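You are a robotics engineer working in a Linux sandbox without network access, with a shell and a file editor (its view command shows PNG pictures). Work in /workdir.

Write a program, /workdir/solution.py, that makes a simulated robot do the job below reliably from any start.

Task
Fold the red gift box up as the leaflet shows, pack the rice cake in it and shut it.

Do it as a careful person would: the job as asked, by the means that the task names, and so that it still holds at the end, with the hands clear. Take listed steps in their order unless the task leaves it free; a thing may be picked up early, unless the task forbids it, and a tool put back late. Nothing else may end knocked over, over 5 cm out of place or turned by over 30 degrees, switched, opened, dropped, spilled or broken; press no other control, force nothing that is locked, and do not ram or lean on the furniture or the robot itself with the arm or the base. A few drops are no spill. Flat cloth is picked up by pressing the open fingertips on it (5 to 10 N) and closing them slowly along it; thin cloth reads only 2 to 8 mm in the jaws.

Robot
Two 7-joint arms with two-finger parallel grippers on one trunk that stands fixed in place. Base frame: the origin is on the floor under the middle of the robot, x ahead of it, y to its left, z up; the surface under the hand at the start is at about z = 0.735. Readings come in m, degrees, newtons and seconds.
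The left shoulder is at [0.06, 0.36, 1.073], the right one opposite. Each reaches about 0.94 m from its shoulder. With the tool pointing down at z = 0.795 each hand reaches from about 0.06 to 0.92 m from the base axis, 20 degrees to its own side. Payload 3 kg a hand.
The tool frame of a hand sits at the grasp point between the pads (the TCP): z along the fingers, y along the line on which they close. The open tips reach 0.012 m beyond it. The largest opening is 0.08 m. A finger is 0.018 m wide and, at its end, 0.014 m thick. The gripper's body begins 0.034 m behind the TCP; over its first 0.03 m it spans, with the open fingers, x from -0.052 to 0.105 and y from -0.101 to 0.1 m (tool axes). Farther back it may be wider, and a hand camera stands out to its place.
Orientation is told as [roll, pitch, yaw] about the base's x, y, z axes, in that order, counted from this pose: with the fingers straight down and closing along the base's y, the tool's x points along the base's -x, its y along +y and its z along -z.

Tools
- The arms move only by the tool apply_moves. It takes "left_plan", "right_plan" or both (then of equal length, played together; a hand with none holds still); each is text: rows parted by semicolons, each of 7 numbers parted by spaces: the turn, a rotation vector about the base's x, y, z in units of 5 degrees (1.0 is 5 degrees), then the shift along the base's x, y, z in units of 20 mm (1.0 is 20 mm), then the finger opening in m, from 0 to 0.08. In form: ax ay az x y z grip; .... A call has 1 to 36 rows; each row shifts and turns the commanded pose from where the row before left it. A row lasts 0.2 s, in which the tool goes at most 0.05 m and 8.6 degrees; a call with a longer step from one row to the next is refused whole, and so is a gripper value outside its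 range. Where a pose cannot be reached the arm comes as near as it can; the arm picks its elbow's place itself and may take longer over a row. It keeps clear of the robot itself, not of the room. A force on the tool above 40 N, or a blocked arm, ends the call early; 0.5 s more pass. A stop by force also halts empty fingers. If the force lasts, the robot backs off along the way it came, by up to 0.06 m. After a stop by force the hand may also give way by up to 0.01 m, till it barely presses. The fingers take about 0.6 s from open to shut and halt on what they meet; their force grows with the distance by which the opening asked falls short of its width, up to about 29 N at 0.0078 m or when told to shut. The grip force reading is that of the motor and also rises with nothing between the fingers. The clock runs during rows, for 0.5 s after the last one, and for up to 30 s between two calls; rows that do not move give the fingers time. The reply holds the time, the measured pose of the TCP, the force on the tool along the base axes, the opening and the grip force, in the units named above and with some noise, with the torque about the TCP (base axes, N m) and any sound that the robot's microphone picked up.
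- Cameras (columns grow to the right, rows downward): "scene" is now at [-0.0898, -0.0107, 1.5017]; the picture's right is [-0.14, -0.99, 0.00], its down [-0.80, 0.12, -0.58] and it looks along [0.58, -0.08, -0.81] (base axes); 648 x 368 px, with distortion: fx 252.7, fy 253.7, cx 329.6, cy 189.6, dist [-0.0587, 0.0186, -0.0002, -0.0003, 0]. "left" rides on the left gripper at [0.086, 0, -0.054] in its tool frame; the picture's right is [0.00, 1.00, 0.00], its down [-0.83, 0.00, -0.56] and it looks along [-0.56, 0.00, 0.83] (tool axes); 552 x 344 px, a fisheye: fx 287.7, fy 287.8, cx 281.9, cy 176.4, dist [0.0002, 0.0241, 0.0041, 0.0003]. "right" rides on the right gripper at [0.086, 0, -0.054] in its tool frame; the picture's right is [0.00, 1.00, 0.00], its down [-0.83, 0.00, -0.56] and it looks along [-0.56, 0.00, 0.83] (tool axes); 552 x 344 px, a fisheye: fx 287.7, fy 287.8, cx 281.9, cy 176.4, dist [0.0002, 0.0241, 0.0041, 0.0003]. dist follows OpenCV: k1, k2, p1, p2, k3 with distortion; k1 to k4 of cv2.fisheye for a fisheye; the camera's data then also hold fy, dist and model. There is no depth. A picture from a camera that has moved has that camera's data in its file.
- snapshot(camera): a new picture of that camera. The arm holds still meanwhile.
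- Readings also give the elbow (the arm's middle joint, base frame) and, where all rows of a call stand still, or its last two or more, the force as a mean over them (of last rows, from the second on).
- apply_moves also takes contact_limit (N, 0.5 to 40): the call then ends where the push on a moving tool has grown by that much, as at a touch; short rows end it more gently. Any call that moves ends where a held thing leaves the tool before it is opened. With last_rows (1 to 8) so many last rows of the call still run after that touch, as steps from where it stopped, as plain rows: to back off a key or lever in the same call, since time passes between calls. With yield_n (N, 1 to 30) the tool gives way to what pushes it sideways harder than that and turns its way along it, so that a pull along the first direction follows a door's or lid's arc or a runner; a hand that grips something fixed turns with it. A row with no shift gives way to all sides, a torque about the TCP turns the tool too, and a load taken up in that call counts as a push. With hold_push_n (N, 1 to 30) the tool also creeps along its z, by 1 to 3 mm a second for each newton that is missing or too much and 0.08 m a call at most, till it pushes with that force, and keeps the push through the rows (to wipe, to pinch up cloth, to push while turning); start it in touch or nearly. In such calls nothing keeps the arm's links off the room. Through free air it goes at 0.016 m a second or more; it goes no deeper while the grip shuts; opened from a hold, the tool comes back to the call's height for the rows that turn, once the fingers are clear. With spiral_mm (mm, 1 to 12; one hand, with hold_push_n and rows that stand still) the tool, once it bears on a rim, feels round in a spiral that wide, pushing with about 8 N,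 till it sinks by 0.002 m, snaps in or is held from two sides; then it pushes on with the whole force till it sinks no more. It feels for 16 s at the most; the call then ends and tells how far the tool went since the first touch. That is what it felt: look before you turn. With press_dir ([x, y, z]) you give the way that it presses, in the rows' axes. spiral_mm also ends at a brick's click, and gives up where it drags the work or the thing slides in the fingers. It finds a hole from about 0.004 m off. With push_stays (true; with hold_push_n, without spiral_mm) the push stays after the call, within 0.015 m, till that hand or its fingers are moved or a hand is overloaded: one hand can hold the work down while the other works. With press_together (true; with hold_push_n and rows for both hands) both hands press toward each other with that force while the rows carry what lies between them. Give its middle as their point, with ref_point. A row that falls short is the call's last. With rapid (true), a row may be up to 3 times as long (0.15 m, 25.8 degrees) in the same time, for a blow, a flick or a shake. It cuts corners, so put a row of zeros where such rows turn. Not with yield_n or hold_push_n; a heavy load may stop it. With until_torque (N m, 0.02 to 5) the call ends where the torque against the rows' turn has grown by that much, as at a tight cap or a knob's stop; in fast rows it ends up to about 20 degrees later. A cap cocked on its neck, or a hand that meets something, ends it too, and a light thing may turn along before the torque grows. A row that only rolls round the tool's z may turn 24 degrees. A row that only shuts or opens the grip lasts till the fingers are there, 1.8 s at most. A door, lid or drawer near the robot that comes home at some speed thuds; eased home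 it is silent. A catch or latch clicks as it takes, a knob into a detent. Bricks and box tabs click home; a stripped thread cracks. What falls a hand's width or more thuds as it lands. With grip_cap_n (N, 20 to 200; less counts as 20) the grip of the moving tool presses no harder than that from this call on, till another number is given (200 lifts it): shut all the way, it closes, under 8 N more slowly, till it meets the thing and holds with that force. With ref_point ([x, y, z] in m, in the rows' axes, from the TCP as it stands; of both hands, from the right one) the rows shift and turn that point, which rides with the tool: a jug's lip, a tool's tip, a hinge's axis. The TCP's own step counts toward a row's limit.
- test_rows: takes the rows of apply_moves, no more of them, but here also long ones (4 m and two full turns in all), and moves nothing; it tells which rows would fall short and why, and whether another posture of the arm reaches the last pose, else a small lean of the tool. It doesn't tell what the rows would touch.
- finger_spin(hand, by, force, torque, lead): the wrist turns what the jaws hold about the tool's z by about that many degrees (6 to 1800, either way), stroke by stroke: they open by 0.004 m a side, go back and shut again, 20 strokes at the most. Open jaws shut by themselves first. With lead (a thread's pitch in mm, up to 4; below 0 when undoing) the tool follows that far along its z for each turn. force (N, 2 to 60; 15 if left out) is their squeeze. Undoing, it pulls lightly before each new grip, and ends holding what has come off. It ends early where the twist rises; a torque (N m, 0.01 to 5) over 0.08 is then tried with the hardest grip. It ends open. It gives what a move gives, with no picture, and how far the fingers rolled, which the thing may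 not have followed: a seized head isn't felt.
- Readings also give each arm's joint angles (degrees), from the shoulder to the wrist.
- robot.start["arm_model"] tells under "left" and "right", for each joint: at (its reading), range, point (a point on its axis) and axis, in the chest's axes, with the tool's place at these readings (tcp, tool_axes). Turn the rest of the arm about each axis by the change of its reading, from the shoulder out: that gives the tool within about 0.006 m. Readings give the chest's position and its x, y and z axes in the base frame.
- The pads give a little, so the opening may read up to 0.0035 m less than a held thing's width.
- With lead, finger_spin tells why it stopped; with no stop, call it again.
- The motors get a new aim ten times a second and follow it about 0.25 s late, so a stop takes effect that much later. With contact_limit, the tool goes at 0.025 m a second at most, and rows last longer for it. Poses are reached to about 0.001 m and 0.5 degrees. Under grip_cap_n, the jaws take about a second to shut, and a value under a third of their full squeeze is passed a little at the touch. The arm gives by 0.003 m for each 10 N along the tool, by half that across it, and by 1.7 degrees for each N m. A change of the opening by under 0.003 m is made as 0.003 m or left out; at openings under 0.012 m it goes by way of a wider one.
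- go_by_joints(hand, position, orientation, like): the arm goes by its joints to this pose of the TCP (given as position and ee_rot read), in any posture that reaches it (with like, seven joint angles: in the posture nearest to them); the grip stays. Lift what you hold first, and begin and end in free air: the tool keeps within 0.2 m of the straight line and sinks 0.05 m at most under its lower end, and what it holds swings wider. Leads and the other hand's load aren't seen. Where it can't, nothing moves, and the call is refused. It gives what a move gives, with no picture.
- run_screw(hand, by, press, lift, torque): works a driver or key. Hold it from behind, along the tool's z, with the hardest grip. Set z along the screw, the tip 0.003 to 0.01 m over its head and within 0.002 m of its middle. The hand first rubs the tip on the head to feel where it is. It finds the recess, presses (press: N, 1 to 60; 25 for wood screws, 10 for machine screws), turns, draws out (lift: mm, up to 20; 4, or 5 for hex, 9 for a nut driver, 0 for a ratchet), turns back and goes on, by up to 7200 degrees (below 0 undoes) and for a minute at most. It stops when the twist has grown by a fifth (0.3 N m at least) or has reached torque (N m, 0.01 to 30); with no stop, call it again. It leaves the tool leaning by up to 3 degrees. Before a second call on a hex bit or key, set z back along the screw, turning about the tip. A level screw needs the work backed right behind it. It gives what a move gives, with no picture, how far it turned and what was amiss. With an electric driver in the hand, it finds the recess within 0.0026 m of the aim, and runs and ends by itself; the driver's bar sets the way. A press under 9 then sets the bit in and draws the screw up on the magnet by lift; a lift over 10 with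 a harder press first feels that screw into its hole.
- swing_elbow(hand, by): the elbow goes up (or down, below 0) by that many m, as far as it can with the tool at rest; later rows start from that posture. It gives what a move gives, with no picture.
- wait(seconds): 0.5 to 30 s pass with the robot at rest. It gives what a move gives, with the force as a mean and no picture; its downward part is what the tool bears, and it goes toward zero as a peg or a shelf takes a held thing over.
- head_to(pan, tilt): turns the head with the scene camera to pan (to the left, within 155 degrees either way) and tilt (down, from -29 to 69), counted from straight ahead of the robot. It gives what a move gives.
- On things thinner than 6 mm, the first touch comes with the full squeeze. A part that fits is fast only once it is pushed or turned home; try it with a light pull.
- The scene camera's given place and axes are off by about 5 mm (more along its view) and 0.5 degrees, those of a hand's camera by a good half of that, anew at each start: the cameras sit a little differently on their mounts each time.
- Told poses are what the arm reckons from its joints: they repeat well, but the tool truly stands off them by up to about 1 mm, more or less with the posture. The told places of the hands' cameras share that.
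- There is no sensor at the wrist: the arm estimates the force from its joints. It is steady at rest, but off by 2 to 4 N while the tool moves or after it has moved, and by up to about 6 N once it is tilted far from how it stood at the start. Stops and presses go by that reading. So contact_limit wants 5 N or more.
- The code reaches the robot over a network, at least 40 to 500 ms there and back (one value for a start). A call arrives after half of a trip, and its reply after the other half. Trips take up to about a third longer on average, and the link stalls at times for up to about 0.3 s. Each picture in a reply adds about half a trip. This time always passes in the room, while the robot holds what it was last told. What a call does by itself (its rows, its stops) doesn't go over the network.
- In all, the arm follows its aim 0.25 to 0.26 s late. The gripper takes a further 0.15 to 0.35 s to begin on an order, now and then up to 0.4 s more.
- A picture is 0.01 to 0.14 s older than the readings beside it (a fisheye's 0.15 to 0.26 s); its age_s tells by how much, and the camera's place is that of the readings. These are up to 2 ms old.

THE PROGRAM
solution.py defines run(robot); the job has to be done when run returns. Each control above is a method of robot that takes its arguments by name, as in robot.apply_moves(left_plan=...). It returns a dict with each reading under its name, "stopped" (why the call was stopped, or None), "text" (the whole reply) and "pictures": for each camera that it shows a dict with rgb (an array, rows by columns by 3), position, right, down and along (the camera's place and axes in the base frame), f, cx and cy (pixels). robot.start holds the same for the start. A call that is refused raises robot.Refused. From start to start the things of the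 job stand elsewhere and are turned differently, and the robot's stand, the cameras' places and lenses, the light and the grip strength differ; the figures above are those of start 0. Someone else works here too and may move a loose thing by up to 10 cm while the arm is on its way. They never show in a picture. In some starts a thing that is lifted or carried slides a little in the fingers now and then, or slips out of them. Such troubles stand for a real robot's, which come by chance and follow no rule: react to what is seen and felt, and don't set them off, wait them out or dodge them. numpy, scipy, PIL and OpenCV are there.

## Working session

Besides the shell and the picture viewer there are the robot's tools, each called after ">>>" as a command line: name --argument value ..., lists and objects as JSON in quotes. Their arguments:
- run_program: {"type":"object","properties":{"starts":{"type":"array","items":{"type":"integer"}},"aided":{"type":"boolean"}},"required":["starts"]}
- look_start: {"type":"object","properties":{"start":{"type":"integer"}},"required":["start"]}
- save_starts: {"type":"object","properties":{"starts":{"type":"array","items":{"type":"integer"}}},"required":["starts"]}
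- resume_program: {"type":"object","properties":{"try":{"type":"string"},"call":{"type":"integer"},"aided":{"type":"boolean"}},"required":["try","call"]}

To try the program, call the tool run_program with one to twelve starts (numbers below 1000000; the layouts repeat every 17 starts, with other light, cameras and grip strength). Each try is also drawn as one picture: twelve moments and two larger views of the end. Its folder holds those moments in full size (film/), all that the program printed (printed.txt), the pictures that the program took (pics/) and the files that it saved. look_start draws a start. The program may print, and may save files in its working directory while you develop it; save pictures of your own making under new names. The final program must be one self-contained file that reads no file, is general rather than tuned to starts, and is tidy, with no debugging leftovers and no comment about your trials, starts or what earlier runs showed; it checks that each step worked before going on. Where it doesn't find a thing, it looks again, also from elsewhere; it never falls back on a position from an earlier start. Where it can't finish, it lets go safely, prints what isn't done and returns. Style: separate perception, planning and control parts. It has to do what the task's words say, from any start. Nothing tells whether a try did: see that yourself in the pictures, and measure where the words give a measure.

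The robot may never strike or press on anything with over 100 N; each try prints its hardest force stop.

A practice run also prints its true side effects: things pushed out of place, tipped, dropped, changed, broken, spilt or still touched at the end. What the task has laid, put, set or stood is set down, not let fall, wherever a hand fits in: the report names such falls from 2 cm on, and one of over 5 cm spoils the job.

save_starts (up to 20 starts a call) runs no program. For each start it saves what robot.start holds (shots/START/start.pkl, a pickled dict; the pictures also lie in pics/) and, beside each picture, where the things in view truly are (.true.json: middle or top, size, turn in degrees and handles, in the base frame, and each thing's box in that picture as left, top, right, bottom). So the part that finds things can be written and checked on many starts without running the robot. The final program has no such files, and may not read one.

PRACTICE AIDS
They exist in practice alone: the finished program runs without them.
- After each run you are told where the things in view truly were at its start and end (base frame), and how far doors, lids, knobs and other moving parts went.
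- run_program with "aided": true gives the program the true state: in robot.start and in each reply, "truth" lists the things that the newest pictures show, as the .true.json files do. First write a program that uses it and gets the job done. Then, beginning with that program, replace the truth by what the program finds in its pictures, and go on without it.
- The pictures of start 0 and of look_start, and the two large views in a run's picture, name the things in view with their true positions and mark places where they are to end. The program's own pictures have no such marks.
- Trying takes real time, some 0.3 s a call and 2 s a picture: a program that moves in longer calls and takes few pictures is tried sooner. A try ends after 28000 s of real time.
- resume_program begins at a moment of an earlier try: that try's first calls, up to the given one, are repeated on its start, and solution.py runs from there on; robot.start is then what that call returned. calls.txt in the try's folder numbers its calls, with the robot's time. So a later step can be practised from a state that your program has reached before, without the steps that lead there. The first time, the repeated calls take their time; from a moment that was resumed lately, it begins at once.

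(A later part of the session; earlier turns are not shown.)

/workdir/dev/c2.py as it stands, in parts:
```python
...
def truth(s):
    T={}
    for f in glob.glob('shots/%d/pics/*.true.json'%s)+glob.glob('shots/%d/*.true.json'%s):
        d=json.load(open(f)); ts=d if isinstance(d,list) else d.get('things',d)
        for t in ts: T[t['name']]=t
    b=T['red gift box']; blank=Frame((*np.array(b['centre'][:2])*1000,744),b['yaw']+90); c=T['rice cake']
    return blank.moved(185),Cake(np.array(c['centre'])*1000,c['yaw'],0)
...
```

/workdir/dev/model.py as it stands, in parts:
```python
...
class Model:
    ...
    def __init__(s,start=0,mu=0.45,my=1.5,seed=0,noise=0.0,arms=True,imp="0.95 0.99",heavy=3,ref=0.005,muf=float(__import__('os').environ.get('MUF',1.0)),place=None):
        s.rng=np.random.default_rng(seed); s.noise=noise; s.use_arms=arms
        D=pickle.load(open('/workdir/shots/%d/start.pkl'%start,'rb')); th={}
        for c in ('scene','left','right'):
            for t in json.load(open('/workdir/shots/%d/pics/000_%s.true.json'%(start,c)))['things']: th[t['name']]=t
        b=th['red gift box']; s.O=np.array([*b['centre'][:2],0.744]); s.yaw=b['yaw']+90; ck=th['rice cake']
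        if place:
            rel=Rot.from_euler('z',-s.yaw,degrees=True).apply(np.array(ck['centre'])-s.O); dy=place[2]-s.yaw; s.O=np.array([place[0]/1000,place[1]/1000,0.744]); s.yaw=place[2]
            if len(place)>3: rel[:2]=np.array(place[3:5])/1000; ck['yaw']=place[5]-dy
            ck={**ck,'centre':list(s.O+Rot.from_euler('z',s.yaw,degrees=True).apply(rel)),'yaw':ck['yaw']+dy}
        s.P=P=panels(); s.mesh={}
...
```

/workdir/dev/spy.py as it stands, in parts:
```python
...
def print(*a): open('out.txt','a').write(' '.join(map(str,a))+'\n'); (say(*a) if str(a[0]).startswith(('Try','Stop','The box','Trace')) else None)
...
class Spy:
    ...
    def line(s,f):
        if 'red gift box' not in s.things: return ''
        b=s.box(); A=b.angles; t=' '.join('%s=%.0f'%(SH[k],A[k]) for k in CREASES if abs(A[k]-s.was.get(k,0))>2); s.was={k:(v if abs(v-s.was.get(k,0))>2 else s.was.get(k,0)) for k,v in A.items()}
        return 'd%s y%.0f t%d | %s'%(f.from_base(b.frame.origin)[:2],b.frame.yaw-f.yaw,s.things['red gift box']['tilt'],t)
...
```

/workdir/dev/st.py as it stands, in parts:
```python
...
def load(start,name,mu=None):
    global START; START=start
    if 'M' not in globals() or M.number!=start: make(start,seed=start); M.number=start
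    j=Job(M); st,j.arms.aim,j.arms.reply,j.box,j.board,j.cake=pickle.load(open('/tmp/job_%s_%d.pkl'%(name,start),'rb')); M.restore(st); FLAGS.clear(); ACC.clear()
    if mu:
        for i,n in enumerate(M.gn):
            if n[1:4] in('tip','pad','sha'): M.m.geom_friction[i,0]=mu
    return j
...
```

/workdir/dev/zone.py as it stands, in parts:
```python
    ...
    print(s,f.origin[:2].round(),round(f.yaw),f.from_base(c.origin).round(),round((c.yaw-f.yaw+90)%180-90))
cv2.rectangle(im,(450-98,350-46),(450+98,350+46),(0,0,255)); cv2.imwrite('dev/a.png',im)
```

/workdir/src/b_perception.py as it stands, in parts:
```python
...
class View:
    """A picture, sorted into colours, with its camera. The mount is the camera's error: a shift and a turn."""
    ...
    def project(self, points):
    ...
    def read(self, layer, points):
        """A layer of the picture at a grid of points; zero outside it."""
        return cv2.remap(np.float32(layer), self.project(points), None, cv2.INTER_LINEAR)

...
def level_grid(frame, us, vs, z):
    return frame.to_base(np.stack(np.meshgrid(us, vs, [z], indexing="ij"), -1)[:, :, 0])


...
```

```bash
cd /workdir && sed -n 1,130p src/b_perception.py && echo ...... && sed -n 360,491p src/b_perception.py; cat dev/c2.py; cat dev/h5.py; cat dev/h.sh
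```

```text
# ---------------------------------------------------------------------------------------------
# Perception
# ---------------------------------------------------------------------------------------------

TABLE_TOP, BOARD = 735.0, 9.0  # the table's height, the board's thickness
CARD = 2.8
EDGE_WORTH = 30
HALF_WIDTH, HALF_LENGTH, WALL, LID = 46.5, 98.3, 59.0, 89.8
CAKE_SIZE = np.array([142.0, 43.0, 41.0])
CAKE_GRIP_HEIGHT = 6  # the jaws take the cake this far above its middle

Panel = namedtuple("Panel", "parent pivot axis outline")
Box = namedtuple("Box", "frame angles")
Cake = namedtuple("Cake", "centre yaw pitch")


def blank_panels():
    """The flat blank, parents first. A panel turns about its pivot and axis; a positive angle folds it up."""
    def across(half):
        return half + [(u, -v) for u, v in half[::-1]]
    panels = {
        "floor": Panel(None, None, None, across([(-HALF_WIDTH, HALF_LENGTH), (HALF_WIDTH, HALF_LENGTH)])),
        "front wall": Panel("floor", (-HALF_WIDTH, 0), (0, 1),
                            across([(-HALF_WIDTH, 95), (-105, 95), (-105, 10), (-95.5, 5)])),
        "back wall": Panel("floor", (HALF_WIDTH, 0), (0, -1), across([(HALF_WIDTH, 95), (105.3, 95)])),
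        "lid": Panel("back wall", (105.3, 0), (0, -1), across([(105.3, 87), (195.1, 87)])),
        "tuck flap": Panel("lid", (195.1, 0), (0, -1),
                           across([(195.1, 82), (225, 82), (234, 80), (241, 75), (245.3, 67), (246.4, 59)])),
    }
    ear = [(49.5, 95), (49.5, 132), (52.5, 136), (86.5, 136), (102.2, 111), (102.2, 95)]
    for hand, side in zip(HANDS, (1, -1)):
        for name, parent, outline in (
                ("front ear", "front wall", [(-u, v) for u, v in ear]),
                ("back ear", "back wall", ear),
                ("lid wing", "lid", [(108, 87), (110, 99), (116, 110), (125, 120), (135.5, 129), (148, 135.5),
                                     (170, 135.5), (187.3, 87)]),
                ("outer wall", "floor", [(46.4, HALF_LENGTH), (47.6, 157.4), (-47.6, 157.4), (-46.4, HALF_LENGTH)]),
                ("wall top", f"{hand} outer wall", [(43.2, 157.4), (43.2, 164.2), (-43.2, 164.2), (-43.2, 157.4)]),
                ("inner wall", f"{hand} wall top", [(43, 164.2), (40.5, 221.5), (-40.5, 221.5), (-43, 164.2)])):
            panels[f"{hand} {name}"] = Panel(parent, (0, side * outline[0][1]), (side, 0),
                                             [(u, side * v) for u, v in outline])
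    return panels


PANELS = blank_panels()
CREASES = list(PANELS)[1:]
FLAT = dict.fromkeys(CREASES, 0.0)


class Rim:
    """Points along the outlines of all panels of the flat blank."""

    def __init__(self):
        rows = []
        for owner, panel in enumerate(PANELS.values()):
            corners = np.array(panel.outline, float)
            for a, b in zip(corners, np.roll(corners, -1, 0)):
                along = (b - a) / np.linalg.norm(b - a)
                outward = np.array([along[1], -along[0]]) * np.sign(cv2.contourArea(corners.astype(np.float32), True))
                for index, point in enumerate(np.linspace(a, b, int(np.linalg.norm(b - a) / 6) + 2, endpoint=False)):
                    beyond = tuple(point + 0.5 * outward)
                    joined = [max(owner, number) for number, other in enumerate(PANELS.values())
                              if cv2.pointPolygonTest(np.float32(other.outline), beyond, False) >= 0]
                    rows.append((*point, 0, *along, 0, *outward, 0, owner, max(joined, default=0), index > 0))
        rows = np.array(rows)
        self.points, self.along, self.outward = rows[:, 0:3], rows[:, 3:6], rows[:, 6:9]
        self.owner, self.joint, self.straight = rows[:, 9].astype(int), rows[:, 10].astype(int), rows[:, 11] > 0
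        self.cut, self.edge = self.joint == 0, np.cumsum(~self.straight)
        self.splits = np.flatnonzero(np.diff(self.owner)) + 1
        lines = {"floor": set()}
        for name in CREASES:
            lines[name] = lines[PANELS[name].parent] | {name}
        self.moved_by = np.array([[crease in line for crease in CREASES] for line in lines.values()])[self.owner]


RIM = Rim()


class Shape:
    """The panels of a box where they stand in the base frame."""

    def __init__(self, box):
        placed = {"floor": (box.frame.axes, box.frame.to_base((0, 0, CARD / 2)))}
        self.creases = []
        for name in CREASES:
            panel = PANELS[name]
            axes, origin = placed[panel.parent]
            pivot, axis = np.array([*panel.pivot, 0.0]), np.array([*panel.axis, 0.0])
            folded = axes @ cv2.Rodrigues(axis * np.radians(box.angles[name]))[0]
            placed[name] = folded, origin + axes @ pivot - folded @ pivot
            self.creases.append((origin + axes @ pivot, axes @ axis))
        self.axes, self.origins = (np.array(part) for part in zip(*placed.values()))
        self.normals = self.axes[RIM.owner, :, 2]
        self.middle = self.turned(RIM.points) + self.origins[RIM.owner]
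        mitres = np.tan(np.radians([0, *(min(box.angles[name], 100) for name in CREASES)]) / 2)[RIM.joint, None]
        self.inward = (self.normals - mitres * self.turned(RIM.outward)) * CARD / 2

    def turned(self, vectors):
        return np.einsum("nij,nj->ni", self.axes[RIM.owner], vectors)

    def faces(self, place):
        """The rim points on those sides of the card that face a camera."""
        return self.middle + self.inward * np.sign(((place - self.middle) * self.normals).sum(1, keepdims=True))

    def hidden(self, place, points, owners):
        """Which points lie behind another panel."""
        hidden = np.zeros(len(points), bool)
        for index, (panel, axes, origin) in enumerate(zip(PANELS.values(), self.axes, self.origins)):
            eye, ends = (place - origin) @ axes, (points - origin) @ axes
            behind = np.flatnonzero((ends[:, 2] * np.sign(eye[2]) < 0) & (owners != index))
            spots = eye[:2] + (ends[behind, :2] - eye[:2]) * (eye[2] / (eye[2] - ends[behind, 2:]))
            corners = cv2.convexHull(np.float32(panel.outline))[:, 0]
            sides, offsets = np.roll(corners, -1, 0) - corners, spots[:, None] - corners
            hidden[behind] |= (sides[:, 0] * offsets[..., 1] > sides[:, 1] * offsets[..., 0]).all(1)
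        return hidden


def closed(layer, size):
    """The layer with its narrow gaps filled."""
    disc = cv2.getStructuringElement(cv2.MORPH_ELLIPSE, (size, size))
    return cv2.morphologyEx(np.uint8(layer), cv2.MORPH_CLOSE, disc).view(bool)


class View:
    """A picture, sorted into colours, with its camera. The mount is the camera's error: a shift and a turn."""

    def __init__(self, picture, mount):
        self.picture, self.mount = picture, mount
......
GROUND_GRID = np.arange(100, 1100, 5.0), np.arange(-700, 700, 5.0)


def find_blank(views):
    """Matches the flat blank's outline, turned every way, with the red on the table."""
    red = plan_view(views, "red", GROUND, *GROUND_GRID, CARD)
    matches = []
    for yaw in range(-90, 91, 5):
        pattern = np.zeros((111, 111), np.float32)
        for panel in PANELS.values():
            corners = np.array(panel.outline) @ turn("z", yaw)[:2, :2].T / 5 + 55
            cv2.fillPoly(pattern, [np.int32(corners[:, ::-1].round())], 1)
        weights = 2 * pattern - cv2.dilate(pattern, np.ones((9, 9)))
        _, match, _, (column, row) = cv2.minMaxLoc(cv2.matchTemplate(red, weights, cv2.TM_CCORR))
        matches.append((match / pattern.sum(), GROUND_GRID[0][row + 55], GROUND_GRID[1][column + 55], yaw))
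    match, x, y, yaw = max(matches)
    return Box(GROUND.moved(x, y, yaw=yaw), FLAT) if match > 0.5 else None


BOARD_HALF = np.array([310.0, 275.0])


def find_board(views, blank):
    """The middle of the pale board on which the blank lies."""
    us, vs = np.arange(-400, 700, 4.0), np.arange(-500, 500, 4.0)
    paleness = 2 * plan_view(views, "pale", blank, us, vs, 0) - plan_view(views, "wood", blank, us, vs, 0)
    grid = np.stack(np.meshgrid(*(np.arange(2 - half, half, 4) for half in BOARD_HALF)))

    def score(place):
        u, v = np.tensordot(turn("z", place[2])[:2, :2], grid, 1) + place[:2, None, None]
        return cv2.remap(paleness, np.float32(v - vs[0]) / 4, np.float32(u - us[0]) / 4, cv2.INTER_LINEAR).sum()
    u, v, yaw = climb(score, (BOARD_HALF[0] - 125, 0, 0), (16, 16, 4), 4)
    return blank.moved(u, v, yaw=yaw)


CAKE_HULL = np.array([(along, girth * np.cos(angle), girth * np.sin(angle))
                      for along, girth in ((-1, 0.7), (-0.9, 1), (0.9, 1), (1, 0.7))
                      for angle in np.arange(16) * np.pi / 8]) * CAKE_SIZE / 2


def cake_hull(cake, margin=0):
    return CAKE_HULL * (1 + 2 * margin / CAKE_SIZE) @ (turn("z", cake.yaw) @ turn("y", cake.pitch)).T + cake.centre


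def resting_height(board, place, yaw):
    """A cake whose middle is off the board lies on the table, or leans on the board's edge."""
    line = board.from_base(Frame((*place, 0), yaw).to_base([(along, 0, 0) for along in range(-60, 61, 10)]))
    off_board = (np.abs(line[:, :2]) > BOARD_HALF).any(1).mean()
    return TABLE_TOP + CAKE_SIZE[2] / 2 + (BOARD / max(1, 2 * off_board) if off_board < 1 else 0)


def fit_cake(cake, views):
    """The pose nearby whose silhouettes hold the most green and the least else.

    Also gives by how many square mm the green prevails within them, less the green that is left around them.
    A picture in which something stands before the cake does not count.
    """
    layers = [2 * np.float32(view.leaf) - (view.leaf | view.wood | view.red) for view in views]

    def score(pose):
        hull = cake_hull(Cake(pose[:3], *pose[3:]))
        green = sum(max(view.within(layer, hull), 0) for view, layer in zip(views, layers))
        return green - 30 * (pose[2] - cake.centre[2]) ** 2 - 3 * pose[4] ** 2
    pose = climb(score, [*cake.centre, cake.yaw, cake.pitch], (4, 4, 4, 4, 4), 4)
    fitted = Cake(pose[:3], *pose[3:])
    around = [view.within(view.leaf, cake_hull(fitted, 20)) - view.within(view.leaf, cake_hull(fitted, 4))
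              for view in views]
    return fitted, score(pose) - sum(around)


def find_cake(views, board, near, radius):
    """Tries the cake on every patch of green that lies within a radius of a place."""
    frame = Frame((*near[:2], TABLE_TOP + (BOARD + CAKE_SIZE[2]) / 2), 0)
    offsets = np.arange(-radius - 70, radius + 70, 5.0)
    green = np.uint8(plan_view(views, "green", frame, offsets, offsets, 0) > 0.55)
    green = cv2.morphologyEx(green, cv2.MORPH_CLOSE, np.ones((3, 3)))
    patches, count = ndimage.label(green)
    fits = [(None, 2500)]
    for cells in (offsets[np.argwhere(patches == label + 1)] for label in range(count)):
        if 60 < len(cells) < 700 and np.linalg.norm(cells.mean(0)) < radius:
            place, along = near[:2] + cells.mean(0), np.linalg.eigh(np.cov(cells.T))[1][:, 1]
            yaw = np.degrees(np.arctan2(along[1], along[0]))
            fits.append(fit_cake(Cake(np.append(place, resting_height(board, place, yaw)), yaw, 0), views))
    return max(fits, key=lambda fit: fit[1])[0]


def follow_cake(views, board, cake):
    """The cake where it was last seen, or else near by."""
    fitted, score = fit_cake(cake, views)
    return fitted if score > 3000 else find_cake(views, board, cake.centre, 200)


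def find_held_cake(views, jaws):
    """The cake may have slid along the jaws."""
    yaw = np.degrees(np.arctan2(*jaws.axes[1::-1, 0]))
    return fit_cake(Cake(jaws.point + CAKE_GRIP_HEIGHT * jaws.axes[:, 2], yaw, 0), views)[0]


def cake_is_inside(box, views):
    """Whether green shows in the box's mouth, and none on the rim or beside the box."""
    def green(margin):
        corners = [(u * (HALF_WIDTH + margin), v * (HALF_LENGTH + margin), WALL) for u in (-1, 1) for v in (-1, 1)]
        return sum(view.within(view.leaf, box.frame.to_base(corners)) for view in views)
    return green(6) > 1200 and green(40) < 1.15 * green(6)


def lid_is_down(box, views):
    """Whether the gold print on the lid shows in the box's mouth."""
    mouth = level_grid(box.frame, np.arange(-38, 20, 2), np.arange(-76, 77, 2), WALL + CARD)
    return np.median([view.read(view.wood, mouth).mean() for view in views]) > 0.17


class Eyes:
    """Takes pictures with all three cameras and keeps the errors of their mounts."""

    def __init__(self, arms):
        self.arms, self.mounts = arms, {camera: np.zeros(6) for camera in ("scene", *HANDS)}

    def views(self):
        return [View(self.arms.call("snapshot", camera=camera)["pictures"][camera], mount)
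                for camera, mount in self.mounts.items()]

    def calibrate(self, blank, views):
        """Fits the flat blank and the mounts together; None if the pictures do not agree on one place."""
        blank, agreeing = fit_box(blank, blank, [8, 8, 3] + [2] * len(CREASES), views, (12, 8, 5, 3, 2.5, 2.5),
                                  list(self.mounts.values()))
        red, wood = overlap(blank, views)
        if agreeing >= 600 and (wood <= 0.15 * red).all():
            return blank._replace(angles=FLAT)
        for mount in self.mounts.values():
            mount[:] = 0
        return None
import json,glob,numpy as np
exec(''.join(open('src/%s.py'%n).read() for n in('a_control','b_perception','c_plan')))
def truth(s):
    T={}
    for f in glob.glob('shots/%d/pics/*.true.json'%s)+glob.glob('shots/%d/*.true.json'%s):
        d=json.load(open(f)); ts=d if isinstance(d,list) else d.get('things',d)
        for t in ts: T[t['name']]=t
    b=T['red gift box']; blank=Frame((*np.array(b['centre'][:2])*1000,744),b['yaw']+90); c=T['rice cake']
    return blank.moved(185),Cake(np.array(c['centre'])*1000,c['yaw'],0)
def grid(a,b,c): return np.stack(np.meshgrid(a,b,c),-1).reshape(-1,3)
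HAND=np.vstack([grid((-10,10),(-54,54),(12,)),grid((-10,10),(-65,65),(-21,)),grid((-20,20),np.linspace(-100,100,11),(-34,)),grid(np.linspace(-52,105,9),(-17,17),(-34,))])
def hands(cake,phi,flip,v=82):
    f=Frame(cake.centre,phi)
    P=[put((0,54,TIP),(0,-v,5.5),attitude(0),80)]; P.append(mirror(P[0]))
    return [f.pose_to_base(p._replace(axes=attitude(180*k))) for p,k in zip(P,flip)]
def pts(P): return np.vstack([p.point+HAND@p.axes.T for p in P])
def leaflet(board,X):
    u,v,z=board.from_base(X).T
    return np.maximum(np.abs(v)-210,(z-1.37*(u-82))/1.7).min()
def boxc(place,X):
    u,v,z=place.from_base(X).T
    body=np.max([np.abs(u)-50,np.abs(v)-99,z-62],0)
    lid=np.max([25-u,u-160,np.abs(v)-112],0)
    return np.minimum(body,lid).min()
if __name__=='__main__':
  for s in range(17):
    board,cake=truth(s); place=choose_workplace(board,cake); phi0=cake.yaw%180-90
    out=''
    for phi in (phi0-180,phi0,phi0+180):
        if not -125<phi<95: continue
        for flip in (0,1):
            ry=phi+180*flip
            if not -45<ry<250: continue
            P=hands(cake,phi,(flip,0)); X=pts(P)
            out+='\n    phi %4.0f ryaw %4.0f leaflet %4.0f box %4.0f reach R %.0f L %.0f'%(phi,ry,leaflet(board,X),boxc(place,X) if place else -999,np.hypot(*(P[0].point[:2]-(60,-360))),np.hypot(*(P[1].point[:2]-(60,360))))
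    print(s,'cake',np.int32(cake.centre[:2]),'board',np.int32(board.from_base(cake.centre)[:2]),'yaw',board.yaw,'box',place and np.int32(place.from_base(cake.centre)[:2]),out)

def run(robot):
    A=Arms(robot); out=open('out.txt','w')
    T=lambda: [t for t in A.reply['truth'] if t['name']=='rice cake'][0]
    def frame():
        c=T(); return Frame(np.array(c['centre'])*1000,(c['yaw']+180)%180-90)
    f=frame()
    def rep(tag,g=None):
        g=g or f
        R=A.reply; t=[t for t in R['truth'] if t['name']=='rice cake']
        print('   ',tag,'/'.join('%.1f'%(np.array(R[h+'_force'])@g.axes)[1] for h in HANDS),'g%.1f'%(500*(R['left_finger_gap']+R['right_finger_gap'])),
              t and '%s t%d y%d'%(np.int32(np.round(g.from_base(np.array(t[0]['centre'])*1000))),t[0]['tilt'],(t[0]['yaw']-g.yaw)%180-90),(R['stopped'] or '')[:60],file=out,flush=True,end='')
    def end(v,z,u,pitch=0): return put((0,54,TIP),(u,-v,z-20.5),attitude(0,back=-pitch),80)
    A.spread_elbows()
    A.play(f,[beat(BRISK,left=at_height(A.aimed(f)['left'],90))])
    A.play(f,[both(FAST,[end(85,110,0)])._replace(free=True)])
    try:
      for u,z,v in VARIANTS:
        f=frame(); print('\n',u,z,v,':',file=out)
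        A.play(f,[both(BRISK,[end(84,z,u)]),both(SLOW,[end(v,z,u)]),beat(rows=2)]); rep('sq')
        A.play(f,[both(FOLD,[end(v,z+40,u)]),beat(rows=2)]); rep('lift40')
        g=f.moved(-60,-100,0,35)
        A.play(g,[both(30,[end(v,z+40,u,18)]),beat(rows=2)]); rep('moved',g)
        A.play(f,[both(30,[end(v,z+40,u)]),beat(rows=5)]); rep('back')
        down=max(3,40-f.from_base(np.array(T()['centre'])*1000)[2]+2)
        A.play(f,[both(FOLD,[end(v,z+down,u)]),both(SLOW,[end(72,z+down,u)]),both(FOLD,[end(72,z+60,u)]),both(BRISK,[end(84,z+60,u)])]); rep('up')
    except Trouble as t: print(t,file=out)
h () { ( cat src/a_control.py src/b_perception.py src/c_plan.py; echo "VARIANTS=$2"; cat dev/$1.py ) > solution.py; }
```

```bash
cd /workdir; export OMP_NUM_THREADS=1 OPENBLAS_NUM_THREADS=1; python3 dev/c2.py | grep cake
```

```text
0 cake [488  82] board [-78 272] yaw 1.0 box None 
1 cake [563 227] board [-52 314] yaw -1.0 box [ 94 390] 
2 cake [546 253] board [ -9 274] yaw 0.0 box [ 91 416] 
3 cake [550  29] board [-35 253] yaw 2.0 box [107 227] 
4 cake [486 136] board [-56 267] yaw 4.0 box [ 22 377] 
5 cake [605 141] board [-34 270] yaw 2.0 box [139 306] 
6 cake [545  95] board [-78 236] yaw -1.0 box [ 89 298] 
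7 cake [569 121] board [-50 191] yaw 47.0 box None 
8 cake [484 213] board [-153  401] yaw -3.0 box [ 14 408] 
9 cake [556 110] board [-64 243] yaw -1.0 box [ 96 273] 
10 cake [511 109] board [-54 232] yaw 1.0 box None 
11 cake [598 118] board [ -3 253] yaw 1.0 box [133 282] 
12 cake [479 181] board [-130  349] yaw 2.0 box [ 10 386] 
13 cake [524 124] board [-76 231] yaw 1.0 box [ 58 306] 
14 cake [549 181] board [-14 253] yaw 1.0 box [107 344] 
15 cake [507 112] board [-33 239] yaw 2.0 box [ 60 334] 
16 cake [621 244] board [-23 307] yaw 3.0 box [151 409] 
```

```bash
cd /workdir && cat dev/job.py | cut -c1-220 && cat dev/st.py && cat dev/spy.py | cut -c1-220
```

```text
"""offline: whole job on my physics model with truth-stubbed eyes.  job.py [-v] start ..."""
exec(open('/workdir/dev/off.py').read())
NOISE=float(os.environ.get('NOISE',0)); VERB='-v' in sys.argv
def tbox():
    r=M.reply(None); A={t['name'][13:]:t['now'] for t in r['truth'] if 'now' in t}; return Box(truth_frame(r),A)
def noisy(b,loose):
    return Box(b.frame.moved(*M.rng.normal(0,NOISE,2),yaw=M.rng.normal(0,NOISE*.35)),{c:a+M.rng.normal(0,NOISE*(1 if c in('back wall','lid') else 2))*(c in loose or 8<abs(a)<80) for c,a in b.angles.items()})
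Eyes.views=lambda s:[M.wait(0.1)]
Eyes.calibrate=lambda s,b,v:b
def find_blank(v): return tbox()
def locate_box(g,v,changed,*a):
    b=tbox(); e=g.frame.from_base(b.frame.origin)[:2]
    if VERB: print('      look: off',e,'%.0f'%(b.frame.yaw-g.frame.yaw),' '.join('%s=%.0f(%.0f)'%(SH['red gift box '+c],b.angles[c],g.angles[c]) for c in CREASES if abs(b.angles[c]-g.angles[c])>4))
    return noisy(b,changed)
def find_board(v,f): return f.moved(185)
def find_cake(v,*a):
    c=[t for t in M.reply(None)['truth'] if t['name']=='rice cake'][0]; return Cake(np.array(c['centre'])*1000+M.rng.normal(0,NOISE,3),c['yaw'],0)
def find_held_cake(v,j): return find_cake(v)
follow_cake=find_cake
def lid_is_down(b,v): return tbox().angles["lid"]>66
def cake_is_inside(b,v): p=b.frame.from_base(find_cake(v).centre); return abs(p[0])<30 and abs(p[1])<30 and p[2]<30
NAMES=[]
import inspect
src=open('/workdir/src/c_plan.py').read()
def named(n,f):
    def w(*a,**k):
        r=f(*a,**k)
        if isinstance(r,list) and r and isinstance(r[0],Beat): NAMES.append(n)
        return r
    return w
for n in re.findall(r'^def (\w+)',src,re.M): globals()[n]=named(n,globals()[n])
play0=Arms.play
def play(s,f,beats,later=(),**k):
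    name='+'.join(NAMES)+('~' if f.side<0 else ''); NAMES.clear(); ACC.clear(); b0=tbox(); err=''
    try: play0(s,f,beats,later,**k)
    except Trouble as e: err=' TROUBLE '+str(e); raise
    finally:
        b=tbox(); fl=' '.join('%s=%.0f'%kv for kv in sorted(ACC.items()) if kv[0][0]=='!' or re.search('cake|leaf|table|core',kv[0]) and kv[1]>0.5 and 'floor' not in kv[0] and not('cake' in name and 'tip' in kv[0] and kv
        if fl or err: FLAGS.append(name+':'+fl+err)
        if VERB: print('%s t=%.0f d%s y%.1f | %s | %s%s'%(name,s.reply['time_s'],b0.frame.from_base(b.frame.origin)[:2],b.frame.yaw-b0.frame.yaw,' '.join('%s=%.0f'%(SH['red gift box '+c],a) for c,a in b.angles.items() if
Arms.play=play
def make(start,**kw):
    global M,ACC,FLAGS
    M=Model(start,**kw); ACC={}; FLAGS=[]
    def wrap(am):
        def w(**k):
            r=am(**k)
            for k,v in M.log.items(): ACC[k]=(min if k[0]=='!' and 'reach' not in k else max)(ACC.get(k,v),v)
            return r
        return w
    M.apply_moves=wrap(M.apply_moves); M.go_by_joints=wrap(M.go_by_joints); M.swing_elbow=wrap(M.swing_elbow); return M
if __name__=='__main__':
  for s in [a for a in sys.argv[1:] if a[0]!='-']:
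    run(make(int(s),seed=int(s)+int(os.environ.get('SEED',0)))); b=tbox()
    print('==',s,'t=%.0f'%M.d.time,b.frame.origin[:2],' '.join('%s=%.0f'%(SH['red gift box '+c],a) for c,a in b.angles.items() if c in('lid','tuck flap','back wall','front wall')),FLAGS,flush=True)
"""st.py save START: runs the job offline and pickles the state before every Job method in MARKS.  exec this file for load(start,mark)"""
import sys; _main=__name__=='__main__' and len(sys.argv)>1 and sys.argv[1]=='save'
exec(open('/workdir/dev/job.py').read().split("if __name__")[0])
MARKS=['fold_long_walls','fold_back_wall','fold_ears_and_flaps','fold_double_walls','open_lid','pack_cake','fold_lid_flaps','fold_tuck','shut_lid']
def keep(j,name): pickle.dump((M.state(),j.arms.aim,j.arms.reply,j.box,j.board,j.cake),open('/tmp/job_%s_%d.pkl'%(name,START),'wb'))
def load(start,name,mu=None):
    global START; START=start
    if 'M' not in globals() or M.number!=start: make(start,seed=start); M.number=start
    j=Job(M); st,j.arms.aim,j.arms.reply,j.box,j.board,j.cake=pickle.load(open('/tmp/job_%s_%d.pkl'%(name,start),'rb')); M.restore(st); FLAGS.clear(); ACC.clear()
    if mu:
        for i,n in enumerate(M.gn):
            if n[1:4] in('tip','pad','sha'): M.m.geom_friction[i,0]=mu
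    return j
def A(keys): b=tbox(); return ' '.join('%s=%.0f'%(k,b.angles[LONG[k]]) for k in keys.split())
if _main:
    def marked(n,f):
        def w(s,*a):
            if n not in SEEN: SEEN.add(n); keep(s,n)
            return f(s,*a)
        return w
    for n in MARKS: setattr(Job,n,marked(n,getattr(Job,n)))
    for START in map(int,[a for a in sys.argv[2:] if a[0]!='-']):
        SEEN=set(); run(make(START,seed=START)); print(START,A('F B Lid T'),FLAGS)

# ---- development driver ----
import json,traceback,time
say=print
def print(*a): open('out.txt','a').write(' '.join(map(str,a))+'\n'); (say(*a) if str(a[0]).startswith(('Try','Stop','The box','Trace')) else None)
np.set_printoptions(precision=0,suppress=True,linewidth=200)
LONG={'F':'front wall','B':'back wall','Lid':'lid','T':'tuck flap'}
for n_,w_ in (('l','left'),('r','right')):
    LONG.update({n_+'fe':w_+' front ear',n_+'be':w_+' back ear',n_+'w':w_+' lid wing',n_+'o':w_+' outer wall',n_+'t':w_+' wall top',n_+'i':w_+' inner wall'})
SH={v:k for k,v in LONG.items()}
def dump(f,d): open(f,'a').write(json.dumps(d,default=lambda a:a.tolist() if hasattr(a,'tolist') else [a.origin,a.yaw])+'\n')
class Spy:
    def __init__(s,robot):
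        s.robot=robot; s.start=robot.start; s.Refused=robot.Refused; s.n=RESUME['n'] if RESUME else 0; s.things={}; s.when={}; s.notes=[]; s.see(robot.start); s.was={}
    def see(s,r):
        for t in r.get('truth',[]): k=t['name'].replace('red gift box ',''); s.things[k]=t; s.when[k]=s.n
    def __getattr__(s,name):
        def call(**k):
            r=getattr(s.robot,name)(**k); s.n+=1; s.see(r); s.notes+=['HOP']*(name in('go_by_joints','swing_elbow'))
            for l in r['text'].split('\n') if name!='snapshot' else ():
                key=l.split(':')[0]
                if not(key.startswith(('left_','right_','chest','head','time_s','stopped','stops so')) or 'allow a turn' in key): s.notes.append(l[:160])
            if r.get('stopped'): s.notes.append('STOP '+r['stopped'][:110])
            dump('log.jsonl',{'n':s.n,'call':name,'args':k,**{k:v for k,v in r.items() if k not in('pictures','arm_model')}})
            return r
        return call
    def box(s):
        b=s.things['red gift box']; return Box(Frame((b['centre'][0]*1000,b['centre'][1]*1000,744),b['yaw']+90),{c:s.things.get(c,{'now':0})['now'] for c in CREASES})
    def cake(s): c=s.things['rice cake']; return Cake(np.array(c['centre'])*1000,c['yaw'],0)
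    def fresh(s,k): return s.when.get(k,-9)>s.n-3
    def line(s,f):
        if 'red gift box' not in s.things: return ''
        b=s.box(); A=b.angles; t=' '.join('%s=%.0f'%(SH[k],A[k]) for k in CREASES if abs(A[k]-s.was.get(k,0))>2); s.was={k:(v if abs(v-s.was.get(k,0))>2 else s.was.get(k,0)) for k,v in A.items()}
        return 'd%s y%.0f t%d | %s'%(f.from_base(b.frame.origin)[:2],b.frame.yaw-f.yaw,s.things['red gift box']['tilt'],t)
NAMES=[]
def named(n,f):
    def w(*a,**k):
        r=f(*a,**k)
        if isinstance(r,list) and r and isinstance(r[0],Beat): NAMES.append(n)
        return r
    return w
for n_ in PLANS: globals()[n_]=named(n_,globals()[n_])
play0=Arms.play
def play(s,f,beats,later=(),**k):
    name='+'.join(NAMES)+('~' if f.side<0 else ''); NAMES.clear(); SPY.notes=[]; err=''
    try: play0(s,f,beats,later,**k)
    except Trouble as e: err=' TROUBLE '+str(e)[:160]; raise
    finally:
        R=s.reply; g=JOB.box.frame if JOB.box else GROUND
        print('%d %s t=%.0f %s | %s %s%s'%(SPY.n,name,R['time_s'],SPY.line(g),' '.join('%s%s g%.1f/%.0f'%(h[0],np.array(R[h+'_force'])@g.axes,R[h+'_finger_gap']*1000,R[h+'_grip_force']) for h in HANDS),' '.join(SPY.notes
Arms.play=play
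def guarded(f,*a):
    try: return f(*a)
    except Exception: print(traceback.format_exc())
def berr(b,t): return np.r_[t.frame.from_base(b.frame.origin)[:2],b.frame.yaw-t.frame.yaw]
locate0,find_cake0,held0,inside0,calibrate0=locate_box,find_cake,find_held_cake,cake_is_inside,Eyes.calibrate
def locate_box(guess,views,changed,*a):
    t0=time.process_time(); b=guarded(locate0,guess,views,changed,*a); dt=time.process_time()-t0
    dump('looks.jsonl',{'n':SPY.n,'what':'box','guess':guess,'changed':changed,'more':a,'mounts':JOB.eyes.mounts,'got':b})
    if not SPY.things:
        print('    look',SPY.n,b and berr(b,guess),b and ' '.join('%s=%.0f'%(SH[c],b.angles[c]) for c in CREASES if c in changed or abs(b.angles[c]-guess.angles[c])>4)); return b
    t=SPY.box(); t=t._replace(angles={c:a if SPY.fresh(c) else (b or guess).angles[c] for c,a in t.angles.items()})
    wrong=[c for c in CREASES if b and abs(b.angles[c]-t.angles[c])>(5 if SH[c] in('F','B','Lid') else 12)]
    helped=ASSIST and SPY.fresh('red gift box') and (not b or np.abs(berr(b,t)*[1,1,1.5]).max()>3.5 or any(c in changed or SH[c] in('F','B','Lid') for c in wrong))
    print('    look %d %.1fs guess%s got%s %s %s'%(SPY.n,dt,berr(guess,t),b and berr(b,t),' '.join('%s%+.0f'%(SH[c],b.angles[c]-t.angles[c]) for c in wrong),'ASSIST'*bool(helped)))
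    return t if helped else b
def cake_report(what,c,limit,extra):
    dump('looks.jsonl',{'n':SPY.n,'what':what,'mounts':JOB.eyes.mounts,'got':c,**extra})
    if 'rice cake' not in SPY.things: print('   ',what,SPY.n,c and (c.centre,round(c.yaw))); return c
    t=SPY.cake(); e=c and np.r_[c.centre-t.centre,(c.yaw-t.yaw+90)%180-90]; helped=ASSIST and SPY.fresh('rice cake') and (not c or np.abs(e).max()>limit)
    print('   ',what,SPY.n,t.centre,'t%d'%SPY.things['rice cake']['tilt'],'err',e,'ASSIST'*bool(helped)); return t if helped else c
def find_cake(views,board,near,radius): return cake_report('cake',guarded(find_cake0,views,board,near,radius),8,{'board':board,'near':near,'radius':radius})
follow0,down0=follow_cake,lid_is_down
def follow_cake(views,board,cake): return cake_report('follow',guarded(follow0,views,board,cake),8,{'board':board,'before':cake})
def lid_is_down(box,views):
    r=down0(box,views); print('    down',r); return r
def find_held_cake(views,jaws): return cake_report('held',guarded(held0,views,jaws),6,{'jaws':jaws})
def cake_is_inside(box,views):
    r=guarded(inside0,box,views); dump('looks.jsonl',{'n':SPY.n,'what':'inside','guess':box,'mounts':JOB.eyes.mounts,'got':bool(r)})
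    if 'rice cake' not in SPY.things: print('    inside',r); return r
    p=SPY.box().frame.from_base(SPY.cake().centre); t=abs(p[0])<30 and abs(p[1])<30 and p[2]<32
    print('    inside',r,p,'ASSIST'*bool(ASSIST and t!=r)); return t if ASSIST else r
def calibrate(s,blank,views):
    b=calibrate0(s,blank,views); print('    calibrate',SPY.n,b and (berr(b,SPY.box()) if SPY.things else b.frame.origin),*[m*[1,1,1,570,570,570] for m in s.mounts.values()]); return b
Eyes.calibrate=calibrate
init0=Job.__init__
def init(s,robot):
    global JOB; JOB=s; init0(s,robot)
    if RESUME:
        s.box=Box(Frame(*RESUME['box'][0]),RESUME['box'][1]); s.board=Frame(*RESUME['board']); s.cake=Cake(np.array(RESUME['cake'][0]),*RESUME['cake'][1:])
        s.seen=s.box.angles; s.eyes.mounts={k:np.array(v) for k,v in RESUME['mounts'].items()}; s.arms.aim={h:Pose(np.array(p),np.array(R),g) for h,(p,R,g) in RESUME['aim'].items()}
Job.__init__=init
def staged(i,name,f):
    def w(s):
        if RESUME and i<RESUME['stage'] or i>UNTIL: return
        dump('state.jsonl',{'n':SPY.n,'stage':i,'box':s.box,'board':s.board,'cake':s.cake,'mounts':s.eyes.mounts,'aim':s.arms.aim}); f(s)
    return w
for i_,n_ in enumerate(STAGES): setattr(Job,n_,staged(i_,n_,getattr(Job,n_)))
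run0=run
def run(robot):
    global SPY; SPY=Spy(robot); guarded(run0,SPY)
```

```bash
cd /workdir && sed -n 130,215p src/b_perception.py && grep -n "def plan_view" -A14 src/b_perception.py && ls shots/0 shots/0/pics && python3 -c "
import json,glob
for f in glob.glob('shots/1/pics/*scene*.true.json'): 
    d=json.load(open(f)); ts=d if isinstance(d,list) else d.get('things',d)
    for t in ts:
        if 'gift box ' not in t['name']: print(t)
"
```

```text
        self.picture, self.mount = picture, mount
        self.told = np.array([picture[axis] for axis in ("right", "down", "along")])
        r, g, b = cv2.split(cv2.GaussianBlur(np.float32(picture["rgb"]), (0, 0), 0.6))
        self.tone = g - 0.47 * r
        self.red = (self.tone < 0) & (r > 14)
        self.green = (g > 0.92 * r) & (b < 0.74 * g) & (g > 14)
        self.wood = (self.tone > 0) & (b < 0.8 * g) & (r > 14) & ~self.green
        self.pale = self.wood & (g > 0.68 * r)
        self.leaf = closed(self.green, 9)  # with the strings round it
        self.card = closed(self.red, 7)  # with the gold print on it
        self.ground = self.wood & ~self.card

    @property
    def place(self):
        return np.array(self.picture["position"]) * 1000 + self.mount[:3] @ self.told

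    def project(self, points):
        picture, k = self.picture, self.picture["dist"]
        x, y, z = np.moveaxis((points - self.place) @ self.told.T @ cv2.Rodrigues(self.mount[3:])[0], -1, 0)
        if picture.get("model") == "fisheye":
            radius = np.hypot(x, y) + 1e-9
            angle = np.arctan2(radius, z)
            scale = angle * np.polyval([*k[3::-1], 1], angle ** 2) / radius
            x, y = x * scale, y * scale
        else:
            x, y = x / np.maximum(z, 1), y / np.maximum(z, 1)
            square = x * x + y * y
            scale = np.polyval([k[4], k[1], k[0], 1], square) + 2 * k[2] * y + 2 * k[3] * x
            x, y = x * scale + k[3] * square, y * scale + k[2] * square
        pixels = np.stack([picture["f"] * x + picture["cx"], picture["fy"] * y + picture["cy"]], -1)
        return np.clip(pixels, -3000, 3000).astype(np.float32)

    def read(self, layer, points):
        """A layer of the picture at a grid of points; zero outside it."""
        return cv2.remap(np.float32(layer), self.project(points), None, cv2.INTER_LINEAR)

    @property
    def pixel_area(self):
        """Of a pixel a little over the board, in square mm."""
        return (max(self.place[2] - TABLE_TOP - 30, 120) / self.picture["f"]) ** 2

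    def mask(self, polygons):
        mask = np.zeros(self.red.shape, np.uint8)
        for polygon in polygons:
            cv2.fillPoly(mask, [np.int32(polygon * 16)], 1, shift=4)
        return mask

    def within(self, layer, points):
        """The sum of a layer over the convex outline of the points, in square mm."""
        outline = cv2.convexHull(self.project(points))[:, 0]
        low, high = np.int32(outline.min(0)).clip(0), np.int32(outline.max(0) + 2).clip(0)
        patch = layer[low[1]:high[1], low[0]:high[0]]
        if not patch.size:
            return 0.0
        mask = cv2.fillConvexPoly(np.zeros(np.multiply(patch.shape, 4), np.uint8),
                                  np.int32((outline - low + 0.375) * 64), 255, shift=4)
        share = cv2.resize(mask, patch.shape[::-1], interpolation=cv2.INTER_AREA) / 255
        return (share * patch).sum() * (np.linalg.norm(points.mean(0) - self.place) / self.picture["f"]) ** 2

    def covered(self, shape):
        return self.mask(np.split(self.project(shape.faces(self.place)), RIM.splits))

    def edges(self, shape, reach):
        """Looks across the card's edges in sight for where red gives way to wood, or to the tan of a cut edge.

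        Gives the rim points found, their places, the directions across, how far out the edges lie and how surely.
        """
        faces, outward = shape.faces(self.place), shape.turned(RIM.outward)
        distance = np.linalg.norm(faces - self.place, axis=1)
        rays, pixel = (faces - self.place) / distance[:, None], distance / self.picture["f"]
        across = np.cross(shape.turned(RIM.along), rays)
        slant = np.linalg.norm(across, axis=1)
        across *= (np.sign((across * outward).sum(1)) / (slant + 1e-9))[:, None]
        beyond = faces + across * np.maximum(2.0, 2 * pixel)[:, None]
        bare = self.read(self.covered(shape), beyond[None])[0] < 0.1
        cut_shows = RIM.cut & ((outward * rays).sum(1) * CARD < -1.2 * pixel)
        chosen = np.flatnonzero(RIM.straight & (bare | cut_shows) & (distance > 35) & (slant > 0.3)
                                & (np.abs((shape.normals * rays).sum(1)) > 0.18))
        chosen = chosen[~shape.hidden(self.place, faces[chosen], RIM.owner[chosen])]
        step = np.maximum(0.8 * pixel[chosen], reach / 12)
        offsets = step[:, None] * np.arange(-14, 15)
        lines = faces[chosen, None] + offsets[..., None] * across[chosen, None]
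        tone, red, wood = (self.read(layer, lines) if len(chosen) else offsets
                           for layer in (self.tone, self.red, self.wood))
        rise = tone[:, 2:] - tone[:, :-2]
        peaks = (rise[:, 1:-1] >= rise[:, :-2]) & (rise[:, 1:-1] > rise[:, 2:])
352:def plan_view(views, layer, frame, us, vs, z):
353-    """The share of the pictures that show a colour at each point of a level grid."""
354-    grid = level_grid(frame, us, vs, z)
355-    return (sum(view.read(getattr(view, layer), grid) for view in views)
356-            / (sum(view.read(view.red | view.wood | view.green, grid) for view in views) + 0.01))
357-
358-
359-GROUND = Frame((0, 0, TABLE_TOP + BOARD), 0)
360-GROUND_GRID = np.arange(100, 1100, 5.0), np.arange(-700, 700, 5.0)
361-
362-
363-def find_blank(views):
364-    """Matches the flat blank's outline, turned every way, with the red on the table."""
365-    red = plan_view(views, "red", GROUND, *GROUND_GRID, CARD)
366-    matches = []
shots/0:
pics
start.pkl

shots/0/pics:
000_left.json
000_left.png
000_left.true.json
000_right.json
000_right.png
000_right.true.json
000_scene.json
000_scene.png
000_scene.true.json
{'name': 'red gift box', 'centre': [0.425, -0.085, 0.745], 'size': [0.196, 0.093, 0.003], 'yaw': -91.0, 'tilt': 0, 'foot_top_z': [0.744, 0.747], 'box': [357, 193, 412, 225]}
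{'name': 'rice cake', 'centre': [0.563, 0.227, 0.761], 'size': [0.142, 0.046, 0.041], 'yaw': 50.0, 'tilt': 6, 'foot_top_z': [0.733, 0.788], 'box': [299, 152, 326, 178]}
```

```bash
cd /workdir && export OMP_NUM_THREADS=1 OPENBLAS_NUM_THREADS=1 && cat > dev/c4.py <<'E'
import pickle
exec(open('dev/c2.py').read().split("if __name__")[0])
tiles=[]
for s in range(17):
    board,cake=truth(s); st=pickle.load(open('shots/%d/start.pkl'%s,'rb')); v=View(st['pictures']['scene'],np.zeros(6))
    us,vs=np.arange(300,-400,-3.),np.arange(750,-50,-3.)
    g=level_grid(board,us,vs,-9); im=cv2.remap(st['pictures']['scene']['rgb'],v.project(g),None,cv2.INTER_LINEAR)
    if im.shape[0]!=len(us): im=im.transpose(1,0,2)
    im=np.ascontiguousarray(im)
    for vv in (275,400,500,600): x=int((750-vv)/3); cv2.line(im,(x,0),(x,12),(0,255,255)); cv2.line(im,(x,200),(x,233),(0,255,255))
    cv2.putText(im,str(s),(4,24),0,0.7,(255,255,0),2); tiles.append(im)
tiles.append(0*im)
cv2.imwrite('dev/a.png',np.vstack([np.hstack(tiles[i:i+6]) for i in (0,6,12)])[...,::-1])
E
python3 dev/c4.py
```

```text
(no output)
```

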